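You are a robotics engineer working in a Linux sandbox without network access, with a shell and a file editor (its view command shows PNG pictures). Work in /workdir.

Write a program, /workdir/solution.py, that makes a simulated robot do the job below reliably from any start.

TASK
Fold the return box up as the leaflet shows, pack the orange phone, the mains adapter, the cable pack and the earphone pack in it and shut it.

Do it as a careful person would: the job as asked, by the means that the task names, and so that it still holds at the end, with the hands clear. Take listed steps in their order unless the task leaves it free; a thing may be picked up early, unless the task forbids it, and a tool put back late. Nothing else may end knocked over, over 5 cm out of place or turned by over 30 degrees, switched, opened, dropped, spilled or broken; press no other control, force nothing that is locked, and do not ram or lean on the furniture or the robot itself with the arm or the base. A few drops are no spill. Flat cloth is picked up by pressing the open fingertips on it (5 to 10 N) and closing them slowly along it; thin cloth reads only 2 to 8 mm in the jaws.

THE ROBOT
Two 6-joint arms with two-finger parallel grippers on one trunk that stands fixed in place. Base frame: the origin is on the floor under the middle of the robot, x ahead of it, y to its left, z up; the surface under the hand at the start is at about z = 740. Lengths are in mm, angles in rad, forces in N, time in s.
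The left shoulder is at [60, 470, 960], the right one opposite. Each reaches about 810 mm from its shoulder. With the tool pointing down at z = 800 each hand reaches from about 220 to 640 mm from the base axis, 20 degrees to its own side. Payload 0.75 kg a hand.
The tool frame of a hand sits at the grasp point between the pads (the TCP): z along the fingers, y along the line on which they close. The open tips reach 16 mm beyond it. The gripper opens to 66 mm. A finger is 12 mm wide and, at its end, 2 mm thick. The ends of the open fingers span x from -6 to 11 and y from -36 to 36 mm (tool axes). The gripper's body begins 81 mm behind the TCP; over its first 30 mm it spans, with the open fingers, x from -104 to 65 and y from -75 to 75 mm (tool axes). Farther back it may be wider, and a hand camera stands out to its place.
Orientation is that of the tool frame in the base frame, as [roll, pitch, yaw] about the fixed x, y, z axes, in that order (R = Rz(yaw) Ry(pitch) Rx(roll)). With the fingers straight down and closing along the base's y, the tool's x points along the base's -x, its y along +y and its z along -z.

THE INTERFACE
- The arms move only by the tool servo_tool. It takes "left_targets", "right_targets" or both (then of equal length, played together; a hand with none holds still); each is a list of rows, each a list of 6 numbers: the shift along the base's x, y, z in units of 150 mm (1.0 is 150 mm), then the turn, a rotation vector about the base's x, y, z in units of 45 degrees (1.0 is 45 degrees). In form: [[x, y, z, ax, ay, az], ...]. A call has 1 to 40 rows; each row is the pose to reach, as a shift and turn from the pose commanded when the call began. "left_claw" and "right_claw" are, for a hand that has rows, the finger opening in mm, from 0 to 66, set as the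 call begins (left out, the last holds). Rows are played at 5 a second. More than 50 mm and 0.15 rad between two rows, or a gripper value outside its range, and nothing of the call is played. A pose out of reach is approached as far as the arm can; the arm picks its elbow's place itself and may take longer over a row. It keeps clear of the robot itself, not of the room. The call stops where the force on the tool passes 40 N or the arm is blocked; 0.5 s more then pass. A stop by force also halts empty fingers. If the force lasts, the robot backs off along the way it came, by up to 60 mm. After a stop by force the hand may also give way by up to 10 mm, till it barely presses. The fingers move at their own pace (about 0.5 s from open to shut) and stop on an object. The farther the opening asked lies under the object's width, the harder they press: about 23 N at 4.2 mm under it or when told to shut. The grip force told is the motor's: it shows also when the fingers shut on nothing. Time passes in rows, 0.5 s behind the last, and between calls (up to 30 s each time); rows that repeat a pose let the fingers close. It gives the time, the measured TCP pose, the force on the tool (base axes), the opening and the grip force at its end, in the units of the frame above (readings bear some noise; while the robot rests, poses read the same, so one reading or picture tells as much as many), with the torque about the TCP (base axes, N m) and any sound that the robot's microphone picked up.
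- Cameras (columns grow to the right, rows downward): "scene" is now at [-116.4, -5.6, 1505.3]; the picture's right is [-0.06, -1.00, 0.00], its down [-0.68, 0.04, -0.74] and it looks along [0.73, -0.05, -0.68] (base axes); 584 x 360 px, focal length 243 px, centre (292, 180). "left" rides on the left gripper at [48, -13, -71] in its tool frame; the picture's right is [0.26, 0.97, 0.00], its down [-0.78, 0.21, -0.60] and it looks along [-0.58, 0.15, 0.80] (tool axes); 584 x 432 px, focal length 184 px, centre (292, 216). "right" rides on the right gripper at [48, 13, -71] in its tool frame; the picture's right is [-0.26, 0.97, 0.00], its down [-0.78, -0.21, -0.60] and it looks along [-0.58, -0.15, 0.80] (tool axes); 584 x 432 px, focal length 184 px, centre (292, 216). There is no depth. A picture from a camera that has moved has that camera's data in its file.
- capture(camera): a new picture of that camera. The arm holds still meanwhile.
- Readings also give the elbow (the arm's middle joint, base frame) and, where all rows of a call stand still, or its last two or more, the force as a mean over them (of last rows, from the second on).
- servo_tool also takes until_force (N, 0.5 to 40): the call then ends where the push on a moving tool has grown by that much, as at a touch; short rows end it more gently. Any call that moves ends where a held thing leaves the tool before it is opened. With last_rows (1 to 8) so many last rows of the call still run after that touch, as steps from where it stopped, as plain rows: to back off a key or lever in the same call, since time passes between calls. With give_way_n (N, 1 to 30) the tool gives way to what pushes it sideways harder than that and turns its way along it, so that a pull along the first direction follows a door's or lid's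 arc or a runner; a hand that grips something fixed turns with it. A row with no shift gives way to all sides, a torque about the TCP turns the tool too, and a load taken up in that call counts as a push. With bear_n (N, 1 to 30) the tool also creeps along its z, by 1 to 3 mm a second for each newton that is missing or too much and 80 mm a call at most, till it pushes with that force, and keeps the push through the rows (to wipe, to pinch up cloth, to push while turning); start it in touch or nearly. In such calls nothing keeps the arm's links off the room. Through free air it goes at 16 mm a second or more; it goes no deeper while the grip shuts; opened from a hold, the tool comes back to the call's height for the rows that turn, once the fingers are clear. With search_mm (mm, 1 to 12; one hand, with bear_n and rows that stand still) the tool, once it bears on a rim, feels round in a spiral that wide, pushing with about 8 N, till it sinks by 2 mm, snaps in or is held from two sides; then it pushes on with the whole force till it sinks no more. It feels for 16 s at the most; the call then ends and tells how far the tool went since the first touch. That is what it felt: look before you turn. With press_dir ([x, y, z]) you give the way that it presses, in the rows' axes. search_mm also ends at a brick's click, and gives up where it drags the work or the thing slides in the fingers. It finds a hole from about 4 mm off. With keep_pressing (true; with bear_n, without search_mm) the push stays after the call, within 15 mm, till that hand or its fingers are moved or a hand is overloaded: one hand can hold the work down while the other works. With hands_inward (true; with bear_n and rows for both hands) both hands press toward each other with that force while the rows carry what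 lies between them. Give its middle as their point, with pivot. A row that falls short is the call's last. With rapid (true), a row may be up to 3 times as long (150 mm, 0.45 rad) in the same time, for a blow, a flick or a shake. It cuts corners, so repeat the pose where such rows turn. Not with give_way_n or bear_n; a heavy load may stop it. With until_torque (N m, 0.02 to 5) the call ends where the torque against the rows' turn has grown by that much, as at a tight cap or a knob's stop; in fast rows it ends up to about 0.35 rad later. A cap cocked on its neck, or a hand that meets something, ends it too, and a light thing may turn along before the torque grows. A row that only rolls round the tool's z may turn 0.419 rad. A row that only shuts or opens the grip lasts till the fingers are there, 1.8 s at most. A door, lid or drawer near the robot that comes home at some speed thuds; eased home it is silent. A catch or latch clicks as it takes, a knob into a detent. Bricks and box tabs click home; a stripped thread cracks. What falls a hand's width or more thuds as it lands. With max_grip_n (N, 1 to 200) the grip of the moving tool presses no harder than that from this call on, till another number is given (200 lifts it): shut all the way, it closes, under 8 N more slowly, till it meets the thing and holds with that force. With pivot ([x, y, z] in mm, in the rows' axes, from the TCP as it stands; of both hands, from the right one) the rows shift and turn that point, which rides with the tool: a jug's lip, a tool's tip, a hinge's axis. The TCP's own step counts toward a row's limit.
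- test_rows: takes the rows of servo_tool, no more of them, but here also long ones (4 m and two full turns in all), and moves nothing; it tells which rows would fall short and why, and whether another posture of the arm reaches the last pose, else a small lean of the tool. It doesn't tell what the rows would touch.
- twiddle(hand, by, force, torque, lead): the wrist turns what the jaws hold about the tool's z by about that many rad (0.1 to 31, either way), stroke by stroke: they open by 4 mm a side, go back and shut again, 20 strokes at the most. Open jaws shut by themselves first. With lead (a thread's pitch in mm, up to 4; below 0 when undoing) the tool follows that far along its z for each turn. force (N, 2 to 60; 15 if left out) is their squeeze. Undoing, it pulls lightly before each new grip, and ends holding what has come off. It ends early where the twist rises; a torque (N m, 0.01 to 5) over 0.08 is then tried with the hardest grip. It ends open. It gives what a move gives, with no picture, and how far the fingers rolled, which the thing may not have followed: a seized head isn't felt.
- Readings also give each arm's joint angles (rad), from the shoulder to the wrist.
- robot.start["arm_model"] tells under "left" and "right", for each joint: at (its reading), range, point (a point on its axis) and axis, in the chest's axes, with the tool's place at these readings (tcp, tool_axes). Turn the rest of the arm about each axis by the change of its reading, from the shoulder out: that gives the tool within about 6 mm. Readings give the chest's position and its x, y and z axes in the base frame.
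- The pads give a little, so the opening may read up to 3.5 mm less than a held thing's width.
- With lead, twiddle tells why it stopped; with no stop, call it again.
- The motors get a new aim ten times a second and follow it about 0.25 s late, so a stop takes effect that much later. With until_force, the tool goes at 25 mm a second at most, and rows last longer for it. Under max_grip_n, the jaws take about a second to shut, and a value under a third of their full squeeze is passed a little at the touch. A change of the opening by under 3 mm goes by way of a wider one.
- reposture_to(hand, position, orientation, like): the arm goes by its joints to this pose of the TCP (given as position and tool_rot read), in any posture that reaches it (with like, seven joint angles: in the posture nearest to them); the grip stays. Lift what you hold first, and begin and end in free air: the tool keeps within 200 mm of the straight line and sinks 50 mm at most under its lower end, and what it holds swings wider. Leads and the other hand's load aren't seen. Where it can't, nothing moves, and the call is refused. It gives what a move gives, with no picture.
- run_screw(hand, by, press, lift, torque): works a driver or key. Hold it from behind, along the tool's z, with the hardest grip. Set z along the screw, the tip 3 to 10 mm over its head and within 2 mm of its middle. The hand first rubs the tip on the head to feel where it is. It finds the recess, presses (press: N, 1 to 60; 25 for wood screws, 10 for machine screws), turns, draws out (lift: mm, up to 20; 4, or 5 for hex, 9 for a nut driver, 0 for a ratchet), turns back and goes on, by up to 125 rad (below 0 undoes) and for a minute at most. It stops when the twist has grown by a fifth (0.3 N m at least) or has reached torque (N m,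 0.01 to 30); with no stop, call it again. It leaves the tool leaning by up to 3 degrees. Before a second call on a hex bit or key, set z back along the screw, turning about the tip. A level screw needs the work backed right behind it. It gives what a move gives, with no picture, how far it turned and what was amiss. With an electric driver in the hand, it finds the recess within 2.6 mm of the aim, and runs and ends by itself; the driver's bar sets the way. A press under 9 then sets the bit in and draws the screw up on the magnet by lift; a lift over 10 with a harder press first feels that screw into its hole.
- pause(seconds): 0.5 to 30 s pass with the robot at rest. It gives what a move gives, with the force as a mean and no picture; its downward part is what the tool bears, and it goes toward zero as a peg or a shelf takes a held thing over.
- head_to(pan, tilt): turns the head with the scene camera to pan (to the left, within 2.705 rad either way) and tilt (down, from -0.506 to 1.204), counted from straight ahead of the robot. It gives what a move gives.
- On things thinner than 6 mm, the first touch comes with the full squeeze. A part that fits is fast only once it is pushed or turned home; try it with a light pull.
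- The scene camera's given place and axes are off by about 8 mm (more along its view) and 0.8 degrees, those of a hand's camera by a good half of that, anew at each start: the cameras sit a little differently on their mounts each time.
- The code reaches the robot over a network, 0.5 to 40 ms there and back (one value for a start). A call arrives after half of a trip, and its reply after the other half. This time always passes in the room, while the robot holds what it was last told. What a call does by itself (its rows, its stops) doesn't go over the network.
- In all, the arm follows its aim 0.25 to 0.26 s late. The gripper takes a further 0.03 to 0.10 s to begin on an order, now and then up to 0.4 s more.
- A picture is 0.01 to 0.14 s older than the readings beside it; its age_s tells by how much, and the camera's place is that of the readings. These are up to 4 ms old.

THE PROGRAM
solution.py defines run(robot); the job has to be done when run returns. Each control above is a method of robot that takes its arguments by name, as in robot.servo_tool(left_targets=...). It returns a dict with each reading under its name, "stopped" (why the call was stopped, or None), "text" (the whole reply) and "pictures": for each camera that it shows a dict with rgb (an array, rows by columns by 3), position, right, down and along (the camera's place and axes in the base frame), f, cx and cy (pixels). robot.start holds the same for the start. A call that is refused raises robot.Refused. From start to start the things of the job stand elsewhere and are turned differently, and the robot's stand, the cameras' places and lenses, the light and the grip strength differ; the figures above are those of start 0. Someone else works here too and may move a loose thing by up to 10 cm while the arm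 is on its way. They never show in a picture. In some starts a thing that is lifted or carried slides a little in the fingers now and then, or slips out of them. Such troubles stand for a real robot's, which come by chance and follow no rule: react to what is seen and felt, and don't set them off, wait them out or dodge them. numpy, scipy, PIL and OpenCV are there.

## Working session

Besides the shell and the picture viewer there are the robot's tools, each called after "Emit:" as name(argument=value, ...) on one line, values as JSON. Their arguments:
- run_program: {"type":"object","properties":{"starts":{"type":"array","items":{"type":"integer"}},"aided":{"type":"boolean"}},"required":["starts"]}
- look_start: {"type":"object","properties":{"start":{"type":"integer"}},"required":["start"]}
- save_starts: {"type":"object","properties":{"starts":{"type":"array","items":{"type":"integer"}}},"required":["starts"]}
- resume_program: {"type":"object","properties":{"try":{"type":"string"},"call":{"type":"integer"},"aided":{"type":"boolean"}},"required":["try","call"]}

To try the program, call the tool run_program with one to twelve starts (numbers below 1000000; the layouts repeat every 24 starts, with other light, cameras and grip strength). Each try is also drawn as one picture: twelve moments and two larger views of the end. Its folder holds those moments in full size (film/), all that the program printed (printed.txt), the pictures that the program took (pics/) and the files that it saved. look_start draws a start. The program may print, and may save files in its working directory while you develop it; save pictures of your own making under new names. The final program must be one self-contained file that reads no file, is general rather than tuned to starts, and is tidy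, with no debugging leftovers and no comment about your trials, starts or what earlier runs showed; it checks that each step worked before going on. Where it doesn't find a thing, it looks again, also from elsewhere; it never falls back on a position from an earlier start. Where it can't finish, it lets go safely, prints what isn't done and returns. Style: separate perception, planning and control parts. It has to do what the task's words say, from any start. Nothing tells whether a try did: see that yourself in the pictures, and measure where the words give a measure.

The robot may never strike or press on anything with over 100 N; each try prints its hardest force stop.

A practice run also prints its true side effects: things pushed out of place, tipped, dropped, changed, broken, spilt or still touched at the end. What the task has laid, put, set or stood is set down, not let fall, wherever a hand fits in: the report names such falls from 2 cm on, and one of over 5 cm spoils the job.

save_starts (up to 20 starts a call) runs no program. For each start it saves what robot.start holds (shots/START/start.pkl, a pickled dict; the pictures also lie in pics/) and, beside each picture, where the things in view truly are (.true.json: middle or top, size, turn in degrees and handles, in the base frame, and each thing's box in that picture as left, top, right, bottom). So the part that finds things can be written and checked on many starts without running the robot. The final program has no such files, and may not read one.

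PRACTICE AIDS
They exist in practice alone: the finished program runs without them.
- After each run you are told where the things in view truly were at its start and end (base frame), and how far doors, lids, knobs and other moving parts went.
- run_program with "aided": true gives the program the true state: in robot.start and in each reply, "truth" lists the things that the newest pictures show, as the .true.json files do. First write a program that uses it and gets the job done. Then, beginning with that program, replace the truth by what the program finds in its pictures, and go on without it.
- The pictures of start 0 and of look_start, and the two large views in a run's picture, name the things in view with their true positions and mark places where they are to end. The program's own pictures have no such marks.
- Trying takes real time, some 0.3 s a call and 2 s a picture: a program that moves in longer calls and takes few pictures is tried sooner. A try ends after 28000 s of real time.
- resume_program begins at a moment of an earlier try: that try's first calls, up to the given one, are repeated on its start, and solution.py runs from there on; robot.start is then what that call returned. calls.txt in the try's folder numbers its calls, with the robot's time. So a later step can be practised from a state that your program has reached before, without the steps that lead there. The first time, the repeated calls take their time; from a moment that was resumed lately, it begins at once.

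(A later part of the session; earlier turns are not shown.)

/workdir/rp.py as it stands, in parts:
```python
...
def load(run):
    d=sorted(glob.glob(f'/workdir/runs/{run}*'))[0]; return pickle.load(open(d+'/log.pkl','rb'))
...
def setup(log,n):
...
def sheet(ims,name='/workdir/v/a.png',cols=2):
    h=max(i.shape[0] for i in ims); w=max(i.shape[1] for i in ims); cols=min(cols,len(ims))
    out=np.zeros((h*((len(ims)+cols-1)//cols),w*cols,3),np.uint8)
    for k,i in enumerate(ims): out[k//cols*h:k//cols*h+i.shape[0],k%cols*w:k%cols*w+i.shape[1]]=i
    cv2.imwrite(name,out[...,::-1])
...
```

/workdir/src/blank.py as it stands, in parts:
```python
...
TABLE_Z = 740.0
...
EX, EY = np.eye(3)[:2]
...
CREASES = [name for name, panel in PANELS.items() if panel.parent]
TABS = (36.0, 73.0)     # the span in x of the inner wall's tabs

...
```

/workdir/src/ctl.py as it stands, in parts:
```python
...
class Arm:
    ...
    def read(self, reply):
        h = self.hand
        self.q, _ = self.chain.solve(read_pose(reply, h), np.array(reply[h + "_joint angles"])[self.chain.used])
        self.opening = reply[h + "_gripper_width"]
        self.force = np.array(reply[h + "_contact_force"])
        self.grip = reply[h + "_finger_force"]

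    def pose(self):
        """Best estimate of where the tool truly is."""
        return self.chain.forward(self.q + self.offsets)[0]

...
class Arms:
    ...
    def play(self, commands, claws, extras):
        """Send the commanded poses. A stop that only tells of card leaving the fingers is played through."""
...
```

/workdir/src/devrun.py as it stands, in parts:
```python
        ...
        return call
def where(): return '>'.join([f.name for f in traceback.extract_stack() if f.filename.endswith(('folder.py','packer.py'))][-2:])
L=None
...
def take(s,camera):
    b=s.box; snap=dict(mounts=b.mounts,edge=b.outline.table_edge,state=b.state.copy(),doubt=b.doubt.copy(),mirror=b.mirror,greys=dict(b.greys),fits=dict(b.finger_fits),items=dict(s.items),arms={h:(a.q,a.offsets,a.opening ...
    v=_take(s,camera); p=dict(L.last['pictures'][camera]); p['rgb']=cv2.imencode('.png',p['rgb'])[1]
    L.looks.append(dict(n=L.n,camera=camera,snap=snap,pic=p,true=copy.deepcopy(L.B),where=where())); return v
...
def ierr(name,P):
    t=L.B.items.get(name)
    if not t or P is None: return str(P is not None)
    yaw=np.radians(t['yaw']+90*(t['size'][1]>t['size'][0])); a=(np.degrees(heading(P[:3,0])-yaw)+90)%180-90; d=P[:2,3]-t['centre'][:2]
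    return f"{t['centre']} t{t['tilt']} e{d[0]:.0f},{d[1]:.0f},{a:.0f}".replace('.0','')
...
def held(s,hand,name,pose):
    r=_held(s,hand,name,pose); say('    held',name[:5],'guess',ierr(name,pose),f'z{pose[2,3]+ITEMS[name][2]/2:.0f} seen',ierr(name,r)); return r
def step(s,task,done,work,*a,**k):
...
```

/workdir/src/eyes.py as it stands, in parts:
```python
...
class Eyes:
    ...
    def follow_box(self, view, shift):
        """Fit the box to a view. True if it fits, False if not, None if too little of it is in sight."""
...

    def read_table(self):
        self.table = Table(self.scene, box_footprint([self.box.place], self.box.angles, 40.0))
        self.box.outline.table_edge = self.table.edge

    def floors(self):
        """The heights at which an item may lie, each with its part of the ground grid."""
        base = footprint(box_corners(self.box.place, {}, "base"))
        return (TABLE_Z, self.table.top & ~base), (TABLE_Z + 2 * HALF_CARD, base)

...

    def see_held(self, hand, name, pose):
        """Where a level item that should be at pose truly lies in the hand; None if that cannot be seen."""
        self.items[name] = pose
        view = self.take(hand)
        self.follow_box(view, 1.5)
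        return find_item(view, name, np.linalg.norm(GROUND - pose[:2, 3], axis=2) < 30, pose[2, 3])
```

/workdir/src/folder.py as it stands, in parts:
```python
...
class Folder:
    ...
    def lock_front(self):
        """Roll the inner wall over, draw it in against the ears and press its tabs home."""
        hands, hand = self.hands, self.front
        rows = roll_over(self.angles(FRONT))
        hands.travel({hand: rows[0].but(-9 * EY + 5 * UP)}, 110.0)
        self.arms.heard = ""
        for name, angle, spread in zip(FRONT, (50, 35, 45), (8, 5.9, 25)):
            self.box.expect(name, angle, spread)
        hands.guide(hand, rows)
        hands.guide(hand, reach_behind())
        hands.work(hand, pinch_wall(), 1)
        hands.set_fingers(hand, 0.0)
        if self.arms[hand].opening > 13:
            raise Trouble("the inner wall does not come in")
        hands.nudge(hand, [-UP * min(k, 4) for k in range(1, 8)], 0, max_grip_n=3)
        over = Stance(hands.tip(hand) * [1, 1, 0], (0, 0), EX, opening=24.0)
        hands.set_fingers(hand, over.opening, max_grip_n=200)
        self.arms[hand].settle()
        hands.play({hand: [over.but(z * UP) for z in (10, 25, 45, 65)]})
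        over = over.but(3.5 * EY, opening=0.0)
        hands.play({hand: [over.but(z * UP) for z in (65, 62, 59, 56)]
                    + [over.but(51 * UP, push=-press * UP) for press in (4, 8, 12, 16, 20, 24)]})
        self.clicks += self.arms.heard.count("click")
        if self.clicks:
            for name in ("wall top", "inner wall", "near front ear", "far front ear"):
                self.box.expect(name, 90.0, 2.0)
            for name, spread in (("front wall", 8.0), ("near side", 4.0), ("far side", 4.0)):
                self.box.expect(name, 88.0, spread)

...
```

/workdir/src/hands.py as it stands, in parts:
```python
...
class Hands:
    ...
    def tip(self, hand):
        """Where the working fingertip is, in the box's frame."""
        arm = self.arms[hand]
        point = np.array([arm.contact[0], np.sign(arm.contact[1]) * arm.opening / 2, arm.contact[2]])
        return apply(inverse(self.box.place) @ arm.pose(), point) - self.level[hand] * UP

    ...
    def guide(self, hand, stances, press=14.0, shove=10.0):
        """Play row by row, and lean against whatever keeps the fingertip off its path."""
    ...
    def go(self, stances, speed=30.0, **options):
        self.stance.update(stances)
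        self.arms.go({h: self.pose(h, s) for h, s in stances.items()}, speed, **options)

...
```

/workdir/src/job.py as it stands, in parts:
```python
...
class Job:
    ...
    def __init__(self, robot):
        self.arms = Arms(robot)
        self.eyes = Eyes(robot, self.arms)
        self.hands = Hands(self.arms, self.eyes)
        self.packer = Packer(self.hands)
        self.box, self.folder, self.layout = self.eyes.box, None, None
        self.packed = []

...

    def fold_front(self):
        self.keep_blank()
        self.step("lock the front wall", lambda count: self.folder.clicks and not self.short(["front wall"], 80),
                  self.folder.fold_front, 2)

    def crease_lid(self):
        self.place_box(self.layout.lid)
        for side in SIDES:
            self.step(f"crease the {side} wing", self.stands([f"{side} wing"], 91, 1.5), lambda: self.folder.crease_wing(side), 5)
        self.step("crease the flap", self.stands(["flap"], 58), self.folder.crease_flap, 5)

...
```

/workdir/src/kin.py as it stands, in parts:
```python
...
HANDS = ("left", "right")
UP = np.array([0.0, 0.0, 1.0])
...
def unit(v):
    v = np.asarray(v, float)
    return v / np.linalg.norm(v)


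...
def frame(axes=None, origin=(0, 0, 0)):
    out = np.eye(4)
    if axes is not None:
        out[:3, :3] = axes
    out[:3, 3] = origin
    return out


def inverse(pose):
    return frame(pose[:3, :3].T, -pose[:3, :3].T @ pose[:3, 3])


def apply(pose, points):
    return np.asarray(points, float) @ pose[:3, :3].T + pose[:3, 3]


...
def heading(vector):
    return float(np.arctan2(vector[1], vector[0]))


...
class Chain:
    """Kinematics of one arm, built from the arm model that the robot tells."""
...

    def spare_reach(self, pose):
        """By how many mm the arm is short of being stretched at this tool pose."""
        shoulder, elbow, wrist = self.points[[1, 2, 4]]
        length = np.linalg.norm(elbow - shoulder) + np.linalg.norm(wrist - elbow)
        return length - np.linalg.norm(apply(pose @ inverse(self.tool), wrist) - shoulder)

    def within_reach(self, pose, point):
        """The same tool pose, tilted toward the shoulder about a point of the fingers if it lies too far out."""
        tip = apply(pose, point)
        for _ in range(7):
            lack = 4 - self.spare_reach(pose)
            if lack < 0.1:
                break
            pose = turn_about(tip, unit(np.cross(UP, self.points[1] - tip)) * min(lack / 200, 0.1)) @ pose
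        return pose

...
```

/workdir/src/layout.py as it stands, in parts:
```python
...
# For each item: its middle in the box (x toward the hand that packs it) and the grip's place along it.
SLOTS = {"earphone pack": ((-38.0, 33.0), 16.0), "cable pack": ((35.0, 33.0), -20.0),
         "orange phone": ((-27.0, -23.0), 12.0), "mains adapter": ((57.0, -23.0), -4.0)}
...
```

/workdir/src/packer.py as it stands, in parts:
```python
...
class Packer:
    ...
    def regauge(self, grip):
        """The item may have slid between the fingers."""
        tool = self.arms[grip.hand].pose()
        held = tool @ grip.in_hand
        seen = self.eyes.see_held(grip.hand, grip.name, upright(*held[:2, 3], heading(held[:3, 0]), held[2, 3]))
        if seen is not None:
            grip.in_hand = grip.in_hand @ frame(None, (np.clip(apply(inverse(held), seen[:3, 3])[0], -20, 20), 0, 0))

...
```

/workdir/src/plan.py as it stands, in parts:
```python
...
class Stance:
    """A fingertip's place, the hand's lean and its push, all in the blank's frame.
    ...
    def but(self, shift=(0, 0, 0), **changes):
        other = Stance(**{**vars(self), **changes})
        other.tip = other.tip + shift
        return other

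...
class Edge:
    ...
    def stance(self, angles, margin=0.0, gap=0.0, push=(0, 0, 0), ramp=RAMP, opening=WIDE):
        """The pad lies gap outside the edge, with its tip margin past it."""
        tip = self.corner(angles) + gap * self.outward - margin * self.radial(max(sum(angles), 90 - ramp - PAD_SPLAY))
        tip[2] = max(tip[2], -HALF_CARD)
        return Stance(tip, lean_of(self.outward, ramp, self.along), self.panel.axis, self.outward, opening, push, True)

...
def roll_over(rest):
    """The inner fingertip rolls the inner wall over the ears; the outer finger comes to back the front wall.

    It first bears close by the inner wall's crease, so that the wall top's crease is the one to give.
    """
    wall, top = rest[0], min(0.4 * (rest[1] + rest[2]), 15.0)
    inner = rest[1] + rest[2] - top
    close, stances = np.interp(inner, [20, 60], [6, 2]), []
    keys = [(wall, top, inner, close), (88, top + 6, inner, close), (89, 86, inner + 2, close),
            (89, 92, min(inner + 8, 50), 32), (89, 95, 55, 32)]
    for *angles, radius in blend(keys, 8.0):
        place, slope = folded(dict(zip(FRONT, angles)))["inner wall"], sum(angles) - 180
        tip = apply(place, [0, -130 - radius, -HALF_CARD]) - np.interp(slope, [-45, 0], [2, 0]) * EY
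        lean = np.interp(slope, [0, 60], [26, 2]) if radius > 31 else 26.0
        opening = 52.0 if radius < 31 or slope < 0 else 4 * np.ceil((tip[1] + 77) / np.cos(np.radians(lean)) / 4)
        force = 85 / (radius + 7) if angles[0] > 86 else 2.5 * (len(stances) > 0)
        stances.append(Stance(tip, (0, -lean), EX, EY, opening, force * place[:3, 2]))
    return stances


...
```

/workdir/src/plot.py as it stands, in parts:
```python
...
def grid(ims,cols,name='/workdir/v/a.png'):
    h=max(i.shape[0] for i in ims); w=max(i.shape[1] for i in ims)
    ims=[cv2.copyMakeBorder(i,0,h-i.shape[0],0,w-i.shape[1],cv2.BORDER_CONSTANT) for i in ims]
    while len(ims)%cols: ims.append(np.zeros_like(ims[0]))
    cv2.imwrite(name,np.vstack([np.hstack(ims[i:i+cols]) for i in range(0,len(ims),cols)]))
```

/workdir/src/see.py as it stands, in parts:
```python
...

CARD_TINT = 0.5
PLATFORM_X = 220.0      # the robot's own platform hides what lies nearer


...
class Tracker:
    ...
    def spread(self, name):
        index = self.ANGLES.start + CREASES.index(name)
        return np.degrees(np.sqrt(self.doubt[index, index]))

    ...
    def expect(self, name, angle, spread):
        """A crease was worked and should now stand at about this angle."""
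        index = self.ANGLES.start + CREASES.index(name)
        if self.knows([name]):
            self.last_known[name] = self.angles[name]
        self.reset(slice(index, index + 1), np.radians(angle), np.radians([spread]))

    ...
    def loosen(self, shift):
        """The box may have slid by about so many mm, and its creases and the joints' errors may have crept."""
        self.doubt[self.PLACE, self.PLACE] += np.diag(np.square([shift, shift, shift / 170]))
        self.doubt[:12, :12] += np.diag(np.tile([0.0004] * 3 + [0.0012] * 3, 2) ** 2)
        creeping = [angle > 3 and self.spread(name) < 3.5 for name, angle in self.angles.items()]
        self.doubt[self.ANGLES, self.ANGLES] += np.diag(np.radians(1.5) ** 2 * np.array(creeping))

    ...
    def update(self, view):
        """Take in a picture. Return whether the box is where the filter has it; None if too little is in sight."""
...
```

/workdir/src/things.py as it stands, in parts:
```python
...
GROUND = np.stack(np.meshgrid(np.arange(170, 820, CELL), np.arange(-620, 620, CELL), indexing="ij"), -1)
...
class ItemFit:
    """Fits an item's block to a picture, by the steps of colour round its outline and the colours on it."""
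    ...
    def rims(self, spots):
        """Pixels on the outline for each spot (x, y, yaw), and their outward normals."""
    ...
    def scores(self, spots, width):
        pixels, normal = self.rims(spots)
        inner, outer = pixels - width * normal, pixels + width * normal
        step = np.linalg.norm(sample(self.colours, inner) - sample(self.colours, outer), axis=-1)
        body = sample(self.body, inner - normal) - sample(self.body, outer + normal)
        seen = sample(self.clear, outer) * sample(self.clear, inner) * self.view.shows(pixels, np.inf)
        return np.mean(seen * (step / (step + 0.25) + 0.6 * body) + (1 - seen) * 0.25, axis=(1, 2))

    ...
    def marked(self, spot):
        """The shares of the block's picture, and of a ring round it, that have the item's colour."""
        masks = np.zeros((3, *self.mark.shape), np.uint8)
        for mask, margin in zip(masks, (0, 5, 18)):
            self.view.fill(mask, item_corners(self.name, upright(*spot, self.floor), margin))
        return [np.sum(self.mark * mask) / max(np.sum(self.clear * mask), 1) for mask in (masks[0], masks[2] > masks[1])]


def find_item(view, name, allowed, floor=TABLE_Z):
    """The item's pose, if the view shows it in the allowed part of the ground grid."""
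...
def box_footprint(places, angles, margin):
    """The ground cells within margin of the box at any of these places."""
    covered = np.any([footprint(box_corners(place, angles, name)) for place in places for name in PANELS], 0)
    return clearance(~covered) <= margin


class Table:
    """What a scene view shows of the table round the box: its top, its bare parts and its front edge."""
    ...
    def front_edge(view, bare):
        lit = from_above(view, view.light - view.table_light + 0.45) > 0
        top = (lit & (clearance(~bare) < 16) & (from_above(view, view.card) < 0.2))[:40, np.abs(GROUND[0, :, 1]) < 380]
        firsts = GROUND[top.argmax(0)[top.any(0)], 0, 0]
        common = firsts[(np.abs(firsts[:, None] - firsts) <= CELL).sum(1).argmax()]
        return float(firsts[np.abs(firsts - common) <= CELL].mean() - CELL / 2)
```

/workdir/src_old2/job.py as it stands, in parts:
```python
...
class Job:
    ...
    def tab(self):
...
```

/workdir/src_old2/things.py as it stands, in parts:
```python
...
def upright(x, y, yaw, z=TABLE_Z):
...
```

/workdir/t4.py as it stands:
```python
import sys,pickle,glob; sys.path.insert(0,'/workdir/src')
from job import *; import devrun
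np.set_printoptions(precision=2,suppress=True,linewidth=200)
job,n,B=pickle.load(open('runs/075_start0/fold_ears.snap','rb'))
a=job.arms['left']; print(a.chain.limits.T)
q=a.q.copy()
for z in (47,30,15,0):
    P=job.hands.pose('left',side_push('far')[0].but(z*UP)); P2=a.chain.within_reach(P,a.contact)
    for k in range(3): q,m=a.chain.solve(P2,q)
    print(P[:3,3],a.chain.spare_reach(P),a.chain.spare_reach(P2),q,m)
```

```bash
cd /workdir && cat > ed.py <<'E'
def sub(f,a,b,n=1):
    f='/workdir/src/'+f; s=open(f).read(); assert s.count(a)>=1,(f,a); assert n!=1 or s.count(a)==1,(f,a,s.count(a)); open(f,'w').write(s.replace(a,b))
def between(f,a,b,new):
    f='/workdir/src/'+f; s=open(f).read(); i=s.index(a); j=s.index(b,i+1) if b else len(s); open(f,'w').write(s[:i]+new+s[j:])
E
python - <<'E'
from ed import *
between('kin.py','    def spare_reach','    def within_reach','''    def spare_reach(self, pose):
        """By how many mm the wrist could go farther out, before the arm is stretched or the shoulder at its stop."""
        shoulder, elbow, wrist = self.points[[1, 2, 4]]
        upper, fore = np.linalg.norm(elbow - shoulder), np.linalg.norm(wrist - elbow)
        span = apply(pose @ inverse(self.tool), wrist) - shoulder
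        lowest = np.arccos(unit(elbow - shoulder)[2]) + self.limits[1, 1] - self.zero[1] - 0.02
        rise = max(np.arccos(unit(span)[2]) - lowest, 0.0)
        return upper * np.cos(rise) + np.sqrt(max(fore ** 2 - (upper * np.sin(rise)) ** 2, 0.0)) - np.linalg.norm(span)

''')
sub('plan.py','''    keys = [(wall, top, inner, close), (88, top + 6, inner, close), (89, 86, inner + 2, close),
            (89, 92, min(inner + 8, 50), 32), (89, 95, 55, 32)]''','''    keys = [(wall, top, inner, close), (88, top + 6, inner, close), (89, 48, inner + 2, close),
            (89, 54, inner + 4, 32), (89, 92, min(inner + 8, 50), 32), (89, 95, 55, 32)]''')
sub('plan.py','force = 85 / (radius + 7) if','force = 75 / (radius + 7) if')
sub('folder.py','''        hands.guide(hand, rows)
''','''        hands.guide(hand, rows, 9.0, 5.0)
''')
sub('job.py','self.folder.fold_front, 2)','self.folder.fold_front, 4)')
E
python t4.py; python - <<'E'
import sys,pickle; sys.path.insert(0,'/workdir/src')
from job import *
st=pickle.load(open('shots/0/start.pkl','rb')); c=Chain(st,'left'); print(c.points.round(),c.zero)
E
cat src/things.py; cat rp.py
```

```text
[[-3.05 -1.82  0.03 -3.05 -1.83 -3.05]
 [ 3.05  1.22  3.11  3.05  2.2   3.05]]
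[547.85  19.15 842.69] -12.187540364134861 3.9880774807397756 [ 0.64  1.14  0.47  0.39  1.22 -1.07] 0.0043616682615067875
[547.85  19.15 825.69] -12.070546988598949 3.9682235661972527 [ 0.64  1.15  0.51  0.4   1.18 -1.09] 0.007829190650100822
[547.85  19.15 810.69] -12.748430689975976 3.9330637177260996 [ 0.64  1.16  0.54  0.41  1.13 -1.11] 0.0053026293898891476
[547.85  19.15 795.69] -14.161085689052925 3.986140203169839 [ 0.64  1.16  0.59  0.42  1.08 -1.14] 0.005393959987644736
[[  60.  470.  912.]
 [  60.  470.  960.]
 [ 133.  381. 1243.]
 [ 259.  227. 1223.]
 [ 322.  150. 1214.]
 [ 321.  151. 1109.]] [ 8.85410e-01  1.89720e-01  1.48091e+00 -5.20000e-04  1.48283e+00
  8.84010e-01]
from see import *

CELL = 4.0
GROUND = np.stack(np.meshgrid(np.arange(170, 820, CELL), np.arange(-620, 620, CELL), indexing="ij"), -1)


def from_above(view, image, height=TABLE_Z):
    """An image as it lies on the ground grid at this height; zero where the view does not reach."""
    pixels, depth = view.project(np.dstack([GROUND, np.full(GROUND.shape[:2], height)]))
    return sample(image.astype(np.float32), pixels) * view.shows(pixels, depth)


def local_light(view, size):
    """How much lighter each pixel is than its surroundings, which are some times size (pixels) wide."""
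    light = np.where(view.robot, view.table_light, view.light).astype(np.float32)
    small = cv2.resize(light, None, fx=min(5 / size, 1.0), fy=min(5 / size, 1.0), interpolation=cv2.INTER_AREA)
    around = cv2.medianBlur((small * 40).round().astype(np.uint8), 13).astype(np.float32) / 40
    return view.light - cv2.resize(around, light.shape[::-1])


def item_colours(view, name, size):
    """How much each pixel has the colour that marks this item, and how much any of its colours."""
    red, green, light = view.tint[..., 0], view.tint[..., 1], local_light(view, size)
    dark = ramp(light, -0.25, -0.55)
    white = ramp(light, 0.04, 0.18) * ramp(np.abs(red), 0.3, 0.2)
    mark, other = {
        "orange phone": (ramp(red, 0.55, 0.75) * ramp(green - 0.6 * red, 0.03, -0.05), dark),
        "mains adapter": (dark * ramp(np.abs(view.tint).max(2), 0.26, 0.16), 0.0),
        "cable pack": (ramp(np.minimum(green - red / 2, green - red), 0.07, 0.2), white),
        "earphone pack": (ramp(np.minimum(red / 2 - green, -green), 0.07, 0.22), white),
    }[name]
    return (mark * ~view.robot).astype(np.float32), np.maximum(mark, other).astype(np.float32)


class ItemFit:
    """Fits an item's block to a picture, by the steps of colour round its outline and the colours on it."""

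    def __init__(self, view, name, floor, distance):
        self.view, self.name, self.size, self.floor = view, name, np.array(ITEMS[name]), floor
        self.mark, self.body = item_colours(view, name, self.size[0] * view.focal / distance)
        self.colours = np.dstack([view.light, 1.5 * view.tint]).astype(np.float32)
        self.clear = (~view.robot).astype(np.float32)
        self.corners = np.array([(1, -1), (1, 1), (-1, 1), (-1, -1)]) * self.size[:2] / 2

    def rims(self, spots):
        """Pixels on the outline for each spot (x, y, yaw), and their outward normals."""
        cos, sin = np.cos(spots[:, 2:]), np.sin(spots[:, 2:])
        x, y = self.corners.T
        first = np.stack([spots[:, :1] + cos * x - sin * y, spots[:, 1:2] + sin * x + cos * y], -1)
        second = np.roll(first, -1, 1)
        facing = np.sum((second - first)[..., ::-1] * [1, -1] * (self.view.pose[:2, 3] - first), -1) > 0
        height = self.floor + np.where(facing, 0.0, self.size[2])[..., None]
        a, b = (self.view.project(np.concatenate([p, height], -1))[0] for p in (first, second))
        normal = (b - a)[..., ::-1] * [-1, 1] / (np.linalg.norm(b - a, axis=-1, keepdims=True) + 1e-9)
        return a[:, :, None] + (b - a)[:, :, None] * np.linspace(0.14, 0.86, 7)[:, None], normal[:, :, None]

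    def scores(self, spots, width):
        pixels, normal = self.rims(spots)
        inner, outer = pixels - width * normal, pixels + width * normal
        step = np.linalg.norm(sample(self.colours, inner) - sample(self.colours, outer), axis=-1)
        body = sample(self.body, inner - normal) - sample(self.body, outer + normal)
        seen = sample(self.clear, outer) * sample(self.clear, inner) * self.view.shows(pixels, np.inf)
        return np.mean(seen * (step / (step + 0.25) + 0.6 * body) + (1 - seen) * 0.25, axis=(1, 2))

    def best(self, centre, span):
        """The best spot within span of centre, and its score."""
        scale = self.view.focal / self.view.project(np.r_[centre, self.floor])[1]
        step = max(span / 7, 3.0)
        shifts = np.arange(-span, span + 1, step)
        spots = block(centre[0] + shifts, centre[1] + shifts, np.arange(0, np.pi, 0.13))
        scores = self.scores(spots, max(1.0, 0.7 * step * scale))
        found = []
        for _ in range(3):
            spot, size = spots[scores.argmax()], np.array([step, step, 0.13])
            scores[np.abs(np.sin(spots[:, 2] - spot[2])) < 0.45] = -1
            for _ in range(5):
                size /= 2
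                tries = spot + block(*[np.arange(-2, 3)] * 3) * size
                near = self.scores(tries, max(0.9, size[0] * scale))
                spot = tries[near.argmax()]
            found.append((near.max(), spot))
        return max(found, key=lambda pair: pair[0])

    def marked(self, spot):
        """The shares of the block's picture, and of a ring round it, that have the item's colour."""
        masks = np.zeros((3, *self.mark.shape), np.uint8)
        for mask, margin in zip(masks, (0, 5, 18)):
            self.view.fill(mask, item_corners(self.name, upright(*spot, self.floor), margin))
        return [np.sum(self.mark * mask) / max(np.sum(self.clear * mask), 1) for mask in (masks[0], masks[2] > masks[1])]


def find_item(view, name, allowed, floor=TABLE_Z):
    """The item's pose, if the view shows it in the allowed part of the ground grid."""
    length, _, height = ITEMS[name]
    fit = ItemFit(view, name, floor, np.linalg.norm(np.r_[GROUND[allowed].mean(0), floor] - view.pose[:3, 3]))
    marks = from_above(view, fit.mark, floor + height / 2)
    blobs = cv2.GaussianBlur(marks, (0, 0), 0.25 * length / CELL) - cv2.GaussianBlur(marks, (0, 0), 0.7 * length / CELL)
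    blobs *= allowed
    found = []
    while len(found) < 5 and blobs.max() > 0.03:
        centre = GROUND[np.unravel_index(blobs.argmax(), blobs.shape)]
        blobs[np.linalg.norm(GROUND - centre, axis=2) < length] = 0
        score, spot = fit.best(centre, max(21.0, 0.38 * length))
        inside, around = fit.marked(spot)
        if inside > (0.55 if name == "mains adapter" else 0.12):
            found.append((score - 0.8 * around, spot))
    view.note = [round(float(s), 2) for s, _ in found] or getattr(view, 'note', '')  # dev
    score, spot = max(found, key=lambda pair: pair[0], default=(0.0, None))
    return upright(*spot, floor) if score > (0.7 if view.camera in HANDS else 0.95) else None


def footprint(points, margin=0.0):
    """The ground cells within margin of the points' convex outline."""
    mask = np.zeros(GROUND.shape[:2], np.uint8)
    cells = (np.asarray(points)[:, :2] - GROUND[0, 0])[:, ::-1] / CELL
    cv2.fillConvexPoly(mask, cv2.convexHull((cells * 8).round().astype(np.int32)), 1, shift=3)
    return clearance(mask == 0) <= margin if margin else mask > 0


def clearance(free):
    """For each ground cell, the distance to the nearest one that is not free."""
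    return cv2.distanceTransform(free.astype(np.uint8), cv2.DIST_L2, 5) * CELL


def at_cells(grid, points):
    return sample(grid.astype(np.float32), (np.asarray(points)[..., :2] - GROUND[0, 0])[..., ::-1] / CELL)


def box_footprint(places, angles, margin):
    """The ground cells within margin of the box at any of these places."""
    covered = np.any([footprint(box_corners(place, angles, name)) for place in places for name in PANELS], 0)
    return clearance(~covered) <= margin


class Table:
    """What a scene view shows of the table round the box: its top, its bare parts and its front edge."""

    def __init__(self, view, beside):
        light = cv2.GaussianBlur(view.light, (0, 0), 0.8)
        rough = np.hypot(cv2.Sobel(light, cv2.CV_32F, 1, 0), cv2.Sobel(light, cv2.CV_32F, 0, 1)) / 8
        tint = np.abs(cv2.GaussianBlur(view.tint, (0, 0), 1.2)).max(2)
        plain = (rough < 0.025) & (tint < 0.06) & (np.abs(light - view.table_light + 0.16) < 0.38) & ~view.robot
        plain = (from_above(view, plain) > 0.5) & (GROUND[..., 0] > PLATFORM_X)
        plain = cv2.morphologyEx(plain.astype(np.uint8), cv2.MORPH_OPEN, np.ones((3, 3), np.uint8))
        _, labels = cv2.connectedComponents(plain, connectivity=4)
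        joined = np.isin(labels, np.flatnonzero(np.bincount(labels[beside & (plain > 0)], minlength=1) > 25))
        self.edge = self.front_edge(view, joined)
        right = np.percentile(GROUND[joined][:, 1], 0.3) - 4
        self.top = (GROUND[..., 0] > self.edge) & (GROUND[..., 1] > right) & (GROUND[..., 1] < 540)
        self.bare = self.top & (plain > 0) & (joined | (GROUND[..., 0] < 540))

    @staticmethod
    def front_edge(view, bare):
        lit = from_above(view, view.light - view.table_light + 0.45) > 0
        top = (lit & (clearance(~bare) < 16) & (from_above(view, view.card) < 0.2))[:40, np.abs(GROUND[0, :, 1]) < 380]
        firsts = GROUND[top.argmax(0)[top.any(0)], 0, 0]
        common = firsts[(np.abs(firsts[:, None] - firsts) <= CELL).sum(1).argmax()]
        return float(firsts[np.abs(firsts - common) <= CELL].mean() - CELL / 2)
"""replay looks: rp.py RUN n [n ...]  -> v/a.png"""
import sys,pickle,glob; sys.path.insert(0,'/workdir/src')
from devjob import *
import eyes as E, ctl
from eyes import *
np.set_printoptions(precision=2,suppress=True,linewidth=200)
def load(run):
    d=sorted(glob.glob(f'/workdir/runs/{run}*'))[0]; return pickle.load(open(d+'/log.pkl','rb'))
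class R: 
    def __init__(s,start): s.start=start
def setup(log,n):
    st,calls,looks=log; lk=[l for l in looks if l['n']==n][0]; sn=lk['snap']
    if 'pictures' not in st or 'left' not in st['pictures']: st=pickle.load(open('/workdir/shots/0/start.pkl','rb'))
    arms=ctl.Arms(R(st)); e=Eyes(R(st),arms); b=e.box
    b.state,b.doubt,b.mirror,b.greys,b.finger_fits=sn['state'].copy(),sn['doubt'].copy(),sn['mirror'],dict(sn['greys']),dict(sn['fits']); e.items=dict(sn['items'])
    if 'mounts' in sn: b.mounts=sn['mounts']; b.outline.table_edge=sn['edge']
    for h,(q,o,w,f) in sn['arms'].items(): a=arms[h]; a.q,a.offsets,a.opening,a.free=q,o,w,f
    p=dict(lk['pic']); p['rgb']=cv2.imdecode(p['rgb'],1)
    v=b.view(lk['camera'],p,[item_corners(k,P,2.) for k,P in e.items.items()]); v.raw=p['rgb']
    return e,v,lk
def overlay(b,v,k=2,names=None):
    im=cv2.resize(np.clip(v.raw*1.3,0,255).astype(np.uint8),None,fx=k,fy=k,interpolation=cv2.INTER_CUBIC)
    bl=cv2.resize(v.blind,None,fx=k,fy=k,interpolation=0)>0; im[bl]=im[bl]*0.7+np.array([0,0,50])
    ed=b.outline.seen(v,b.place,b.angles,names or b.known_panels())
    if len(ed.free):
        sh,found=match_edges(v,ed,1.5+2*ed.error)
        for p,f,ok in zip(ed.pixels,ed.free,found):
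            cv2.circle(im,tuple(((p+.5)*k).round().astype(int).tolist()),2 if f else 1,((0,255,0) if ok else (255,0,0)) if f else ((0,255,255) if ok else (255,0,255)),-1)
    return im
def sheet(ims,name='/workdir/v/a.png',cols=2):
    h=max(i.shape[0] for i in ims); w=max(i.shape[1] for i in ims); cols=min(cols,len(ims))
    out=np.zeros((h*((len(ims)+cols-1)//cols),w*cols,3),np.uint8)
    for k,i in enumerate(ims): out[k//cols*h:k//cols*h+i.shape[0],k%cols*w:k%cols*w+i.shape[1]]=i
    cv2.imwrite(name,out[...,::-1])
if __name__=='__main__':
    log=load(sys.argv[1]); ims=[]
    for n in map(int,sys.argv[2:]):
        e,v,lk=setup(log,n); b=e.box; b.note=None
        b.loosen(lk.get('shift',3.)); r=b.update(v); print(n,r,b.fit.count,round(b.fit.share,2),b.note,lk['true'])
        print('   ',{abbr(k):(round(a),round(b.spread(k))) for k,a in b.angles.items() if a>2 or b.spread(k)>3})
        if not r: b.refine(v,b.known_panels())
        ims.append(overlay(b,v,2 if len(sys.argv)<5 else 1.4))
    sheet(ims)
```

```bash
cd /workdir && cat > pv.py <<'E'
"""pv.py RUN k x0,y0,x1,y1 n...: raw crops"""
from rp import *
log=load(sys.argv[1]); k=float(sys.argv[2]); ims=[]
for n in map(int,sys.argv[4:]):
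    lk=[l for l in log[2] if l['n']==n][0]; im=cv2.imdecode(lk['pic']['rgb'],1)
    if sys.argv[3]!='-' and lk['camera']=='scene': x0,y0,x1,y1=map(int,sys.argv[3].split(',')); im=im[y0:y1,x0:x1]; kk=k
    else: kk=k if sys.argv[3]=='-' else 1.3
    ims.append(cv2.resize(im,None,fx=kk,fy=kk,interpolation=cv2.INTER_CUBIC))
sheet(ims)
E
python pv.py 075_start14 3.6 190,90,410,240 602 661 653 594
```

```text
(no output)
```

View /workdir/v/a.png

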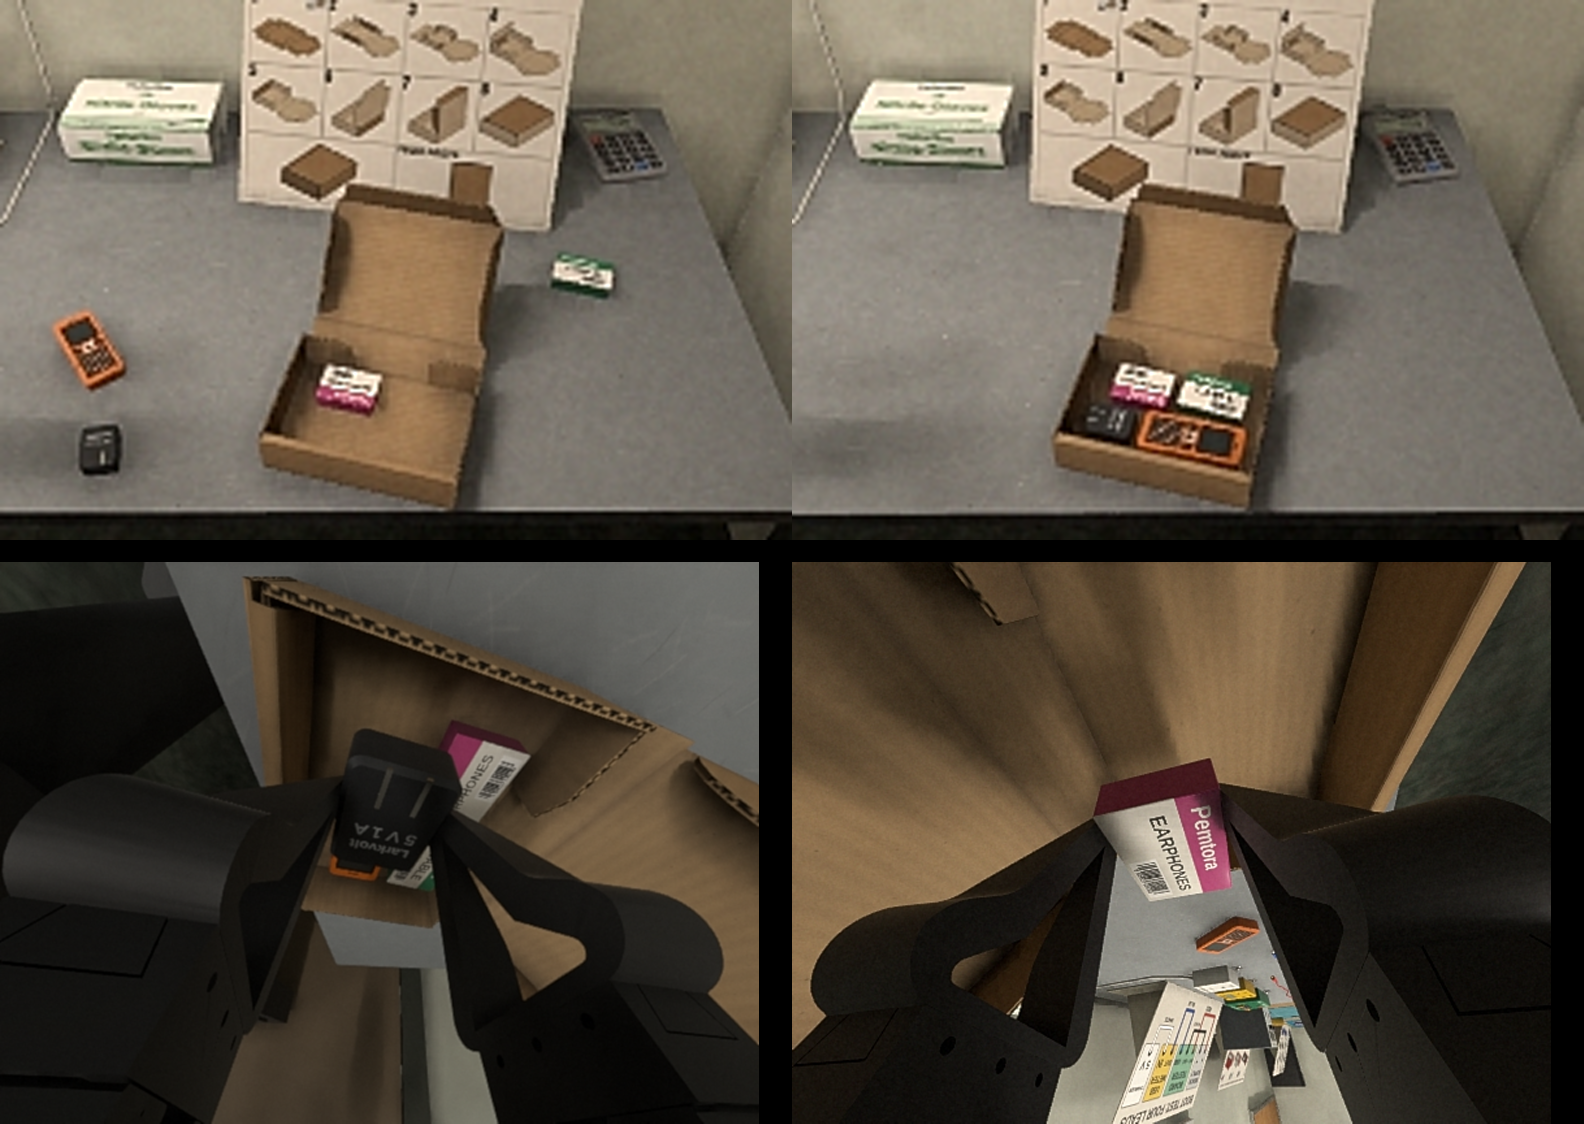

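```bash
cd /workdir && cat > t5.py <<'E'
from rp import *
log=load(sys.argv[1]); ims=[]
for n,name in ((594,'earphone pack'),(618,'cable pack'),(636,'orange phone'),(653,'mains adapter')):
    e,v,lk=setup(log,n); e.box.loosen(1.5); e.box.update(v); P=e.items[name]
    r=find_item(v,name,np.linalg.norm(GROUND-P[:2,3],axis=2)<30,P[2,3]); print(name,r is not None,v.note)
    fit=ItemFit(v,name,P[2,3],100.); sp=np.r_[P[:2,3],heading(P[:3,0])]
    print(fit.scores(sp[None],1.5),fit.marked(sp),[ (d,fit.scores((sp+np.r_[P[:2,0]*d,0])[None],1.5)[0].round(2)) for d in range(-12,13,2)])
    im=v.raw.copy(); im[v.robot]=im[v.robot]*.6+[0,0,80]; im[...,1]=np.maximum(im[...,1],fit.mark*200)
    for p in fit.rims(sp[None])[0].reshape(-1,2): cv2.circle(im,tuple(p.round().astype(int).tolist()),1,(255,0,0),-1)
    ims.append(cv2.resize(im[50:350,120:470],None,fx=2,fy=2))
sheet(ims)
E
python t5.py 075_start14
```

```text
earphone pack False [0.52]
[0.2] [np.float32(0.34101015), np.float32(0.0038852163)] [(-12, np.float32(0.34)), (-10, np.float32(0.48)), (-8, np.float32(0.5)), (-6, np.float32(0.55)), (-4, np.float32(0.47)), (-2, np.float32(0.24)), (0, np.float32(0.2)), (2, np.float32(0.21)), (4, np.float32(0.2)), (6, np.float32(0.26)), (8, np.float32(0.23)), (10, np.float32(0.28)), (12, np.float32(0.31))]
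cable pack True [0.72]
[0.47] [np.float32(0.26055795), np.float32(0.0)] [(-12, np.float32(0.4)), (-10, np.float32(0.37)), (-8, np.float32(0.39)), (-6, np.float32(0.55)), (-4, np.float32(0.7)), (-2, np.float32(0.73)), (0, np.float32(0.47)), (2, np.float32(0.39)), (4, np.float32(0.43)), (6, np.float32(0.44)), (8, np.float32(0.42)), (10, np.float32(0.43)), (12, np.float32(0.41))]
orange phone False [0.56]
[0.29] [np.float32(0.43611357), np.float32(0.14518736)] [(-12, np.float32(0.31)), (-10, np.float32(0.21)), (-8, np.float32(0.26)), (-6, np.float32(0.32)), (-4, np.float32(0.21)), (-2, np.float32(0.54)), (0, np.float32(0.29)), (2, np.float32(0.48)), (4, np.float32(0.56)), (6, np.float32(0.46)), (8, np.float32(0.44)), (10, np.float32(0.33)), (12, np.float32(0.42))]
mains adapter True [0.71]
[0.27] [np.float32(0.64618117), np.float32(0.0046829884)] [(-12, np.float32(0.38)), (-10, np.float32(0.38)), (-8, np.float32(0.65)), (-6, np.float32(0.56)), (-4, np.float32(0.48)), (-2, np.float32(0.36)), (0, np.float32(0.27)), (2, np.float32(0.26)), (4, np.float32(0.38)), (6, np.float32(0.34)), (8, np.float32(0.36)), (10, np.float32(0.41)), (12, np.float32(0.32))]
```

View /workdir/v/a.png

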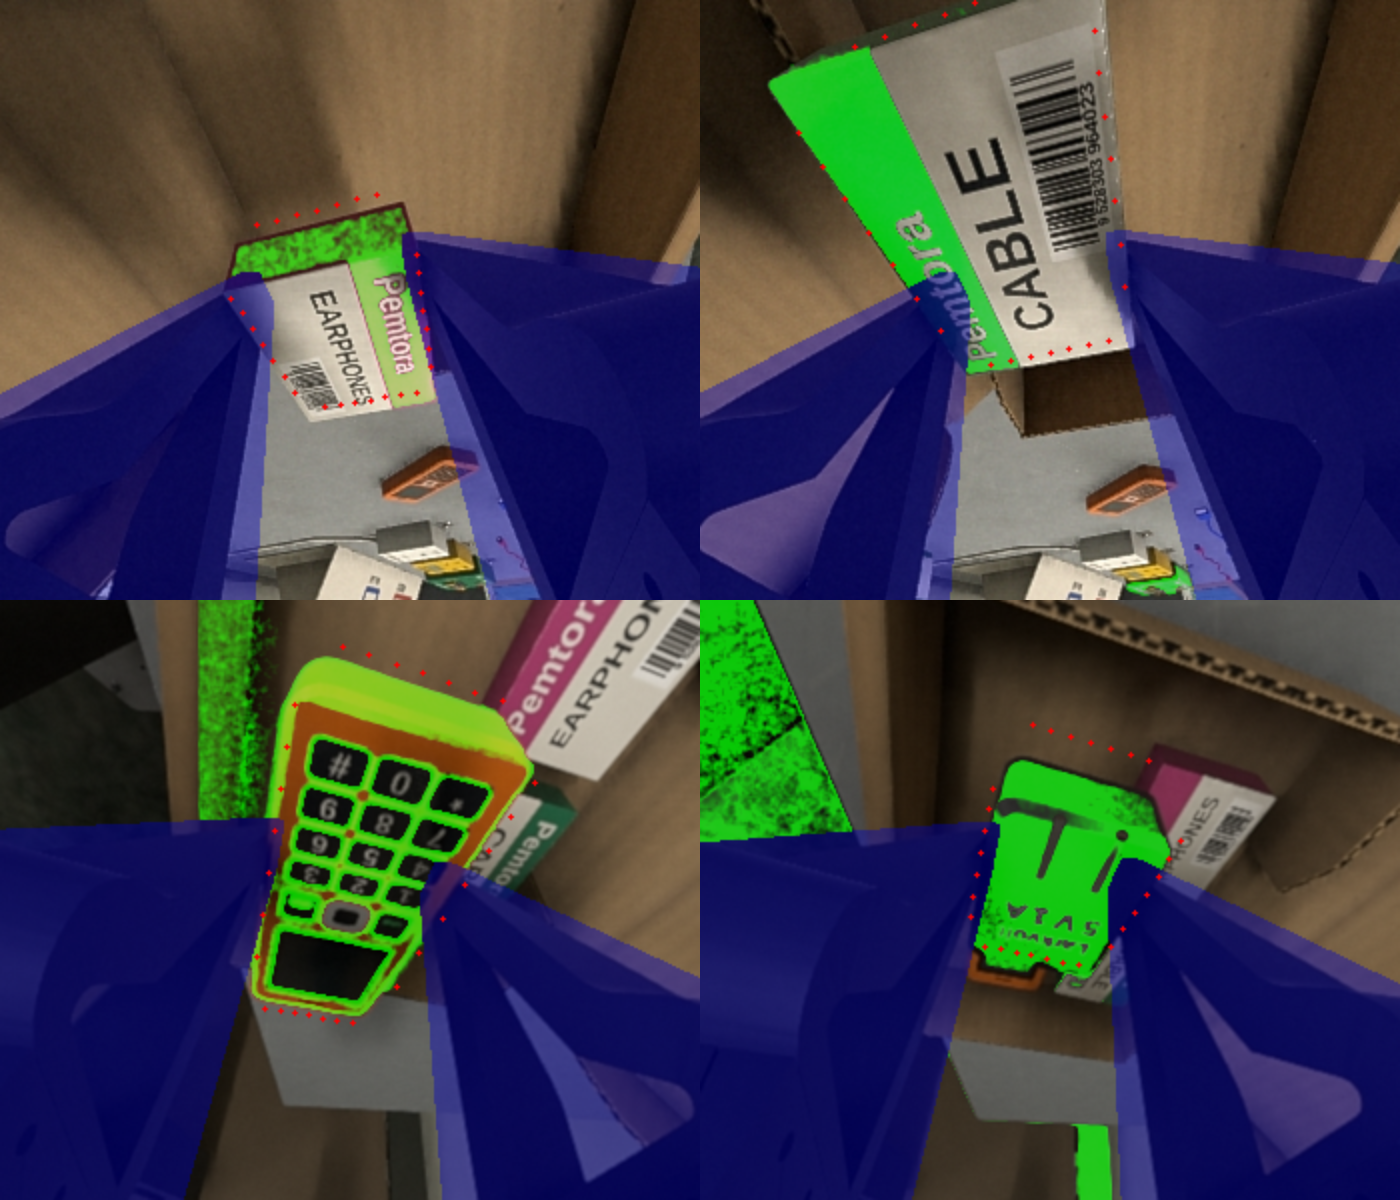

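```bash
cd /workdir && python - <<'E'
from ed import *
sub('things.py','def find_item(view, name, allowed, floor=TABLE_Z):\n    """The item\'s pose, if the view shows it in the allowed part of the ground grid."""',
 'def find_item(view, name, allowed, floor=TABLE_Z):\n    """The item\'s pose, if the view shows it in the allowed part of the ground grid. In the box it has no rivals."""')
sub('things.py','if score > (0.7 if view.camera in HANDS else 0.95) else None\n','''if score > (0.5 if floor > TABLE_Z else 0.7 if view.camera in HANDS else 0.95) else None


def slid_by(view, name, pose):
    """How far a held item lies along its length from where it should be."""
    shifts = np.arange(-26.0, 26.5, 1.0)
    spots = np.c_[pose[:2, 3] + shifts[:, None] * pose[:2, 0], np.full(len(shifts), heading(pose[:3, 0]))]
    scores = ItemFit(view, name, pose[2, 3], np.linalg.norm(pose[:3, 3] - view.pose[:3, 3])).scores(spots, 2.5)
    return shifts[scores.argmax()] if scores.max() > max(0.45, scores[np.abs(shifts) < 5].max() + 0.1) else 0.0
''')
sub('things.py','''    def __init__(self, view, beside):
''','''    def __init__(self, view, beside, former=None):
''')
sub('things.py','''        self.edge = self.front_edge(view, joined)
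        right = np.percentile(GROUND[joined][:, 1], 0.3) - 4
        self.top = (GROUND[..., 0] > self.edge) & (GROUND[..., 1] > right) & (GROUND[..., 1] < 540)
''','''        if former:
            self.edge, self.top = former.edge, former.top
        else:
            self.edge, right = self.front_edge(view, joined), np.percentile(GROUND[joined][:, 1], 0.3) - 4
            self.top = (GROUND[..., 0] > self.edge) & (GROUND[..., 1] > right) & (GROUND[..., 1] < 540)
''')
between('eyes.py','    def read_table','    def floors','''    def read_table(self):
        beside = box_footprint([self.box.place], self.box.angles, 40.0)
        self.table = Table(self.scene, beside | self.table.bare if self.table else beside, self.table)
        self.box.outline.table_edge = self.table.edge

''')
between('eyes.py','    def see_held',None,'''    def see_held(self, hand, name, pose):
        """How far a level item that should be at pose has slid along itself in the hand."""
        self.items[name] = pose
        view = self.take(hand)
        self.follow_box(view, 1.5)
        return slid_by(view, name, pose)
''')
between('packer.py','        seen = self.eyes.see_held','    def put','''        slid = self.eyes.see_held(grip.hand, grip.name, upright(*held[:2, 3], heading(held[:3, 0]), held[2, 3]))
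        grip.in_hand = grip.in_hand @ frame(None, (slid, 0, 0))

''')
sub('devrun.py',"seen',ierr(name,r))","slid',r)")
sub('layout.py','''"earphone pack": ((-38.0, 33.0), 16.0), "cable pack": ((35.0, 33.0), -20.0)''','''"earphone pack": ((-41.0, 32.0), 19.0), "cable pack": ((37.0, 32.0), -22.0)''')
sub('see.py','''        creeping = [angle > 3 and self.spread(name) < 3.5 for''','''        creeping = [angle > 3 and FIRM < self.spread(name) < 3.5 for''')
sub('see.py','''CARD_TINT = 0.5
''','''CARD_TINT = 0.5
FIRM = 0.05             # a crease that is known to within so many degrees is locked and does not creep
''')
between('folder.py','        over = over.but(3.5 * EY','    def fold_front(self','''        self.press_tabs(over.tip[1] + 3.5)

    def press_tabs(self, y):
        """Shut fingers press on the wall top, in its middle and, till both tabs have clicked, over each tab."""
        self.arms.heard, self.clicks = "", self.clicks + self.arms.heard.count("click")
        for x in (0, 54, -54):
            over = Stance((x, y, 0), (0, 0), EX)
            self.hands.go({self.front: over.but(65 * UP)})
            self.hands.stance[self.front] = over.but(opening=self.arms[self.front].opening)
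            self.hands.play({self.front: [over.but(z * UP) for z in (65, 62, 59, 56)]
                             + [over.but(51 * UP, push=-press * UP) for press in (4, 8, 12, 16, 20, 24)]
                             + [over.but(51 * UP, push=-24 * UP), over.but(55 * UP), over.but(65 * UP)]})
            self.arms.heard, self.clicks = "", self.clicks + self.arms.heard.count("click")
            if self.clicks > 1:
                break
        if self.clicks:
            for name, angle in LOCKED.items():
                self.box.expect(name, angle, 8.0 if name == "front wall" else 2.0)

''')
sub('blank.py','''TABS = (36.0, 73.0)''','''LOCKED = {"front wall": 90.0, "wall top": 84.0, "inner wall": 96.0, "near side": 89.0, "far side": 89.0,
          "near front ear": 90.0, "far front ear": 90.0}
TABS = (36.0, 73.0)''')
sub('job.py','''self.folder.fold_front, 4)
''','''self.folder.fold_front, 4)
        for name, angle in LOCKED.items():
            self.box.expect(name, angle, FIRM / 2)
''')
sub('job.py','''    def crease_lid(self):
''','''    def crease_lid(self):
''')
E
sed -n '/def lock_front/,/def fold_front/p' src/folder.py; grep -n "0.004\]" src/see.py
```

```text
    def lock_front(self):
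        """Roll the inner wall over, draw it in against the ears and press its tabs home."""
        hands, hand = self.hands, self.front
        rows = roll_over(self.angles(FRONT))
        hands.travel({hand: rows[0].but(-9 * EY + 5 * UP)}, 110.0)
        self.arms.heard = ""
        for name, angle, spread in zip(FRONT, (50, 35, 45), (8, 5.9, 25)):
            self.box.expect(name, angle, spread)
        hands.guide(hand, rows, 9.0, 5.0)
        hands.guide(hand, reach_behind())
        hands.work(hand, pinch_wall(), 1)
        hands.set_fingers(hand, 0.0)
        if self.arms[hand].opening > 13:
            raise Trouble("the inner wall does not come in")
        hands.nudge(hand, [-UP * min(k, 4) for k in range(1, 8)], 0, max_grip_n=3)
        over = Stance(hands.tip(hand) * [1, 1, 0], (0, 0), EX, opening=24.0)
        hands.set_fingers(hand, over.opening, max_grip_n=200)
        self.arms[hand].settle()
        hands.play({hand: [over.but(z * UP) for z in (10, 25, 45, 65)]})
        self.press_tabs(over.tip[1] + 3.5)

    def press_tabs(self, y):
        """Shut fingers press on the wall top, in its middle and, till both tabs have clicked, over each tab."""
        self.arms.heard, self.clicks = "", self.clicks + self.arms.heard.count("click")
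        for x in (0, 54, -54):
            over = Stance((x, y, 0), (0, 0), EX)
            self.hands.go({self.front: over.but(65 * UP)})
            self.hands.stance[self.front] = over.but(opening=self.arms[self.front].opening)
            self.hands.play({self.front: [over.but(z * UP) for z in (65, 62, 59, 56)]
                             + [over.but(51 * UP, push=-press * UP) for press in (4, 8, 12, 16, 20, 24)]
                             + [over.but(51 * UP, push=-24 * UP), over.but(55 * UP), over.but(65 * UP)]})
            self.arms.heard, self.clicks = "", self.clicks + self.arms.heard.count("click")
            if self.clicks > 1:
                break
        if self.clicks:
            for name, angle in LOCKED.items():
                self.box.expect(name, angle, 8.0 if name == "front wall" else 2.0)

    def fold_front(self):
229:                                   self.shake, 10, 10, 0.05, [0.004] * len(CREASES)] ** 2)
```

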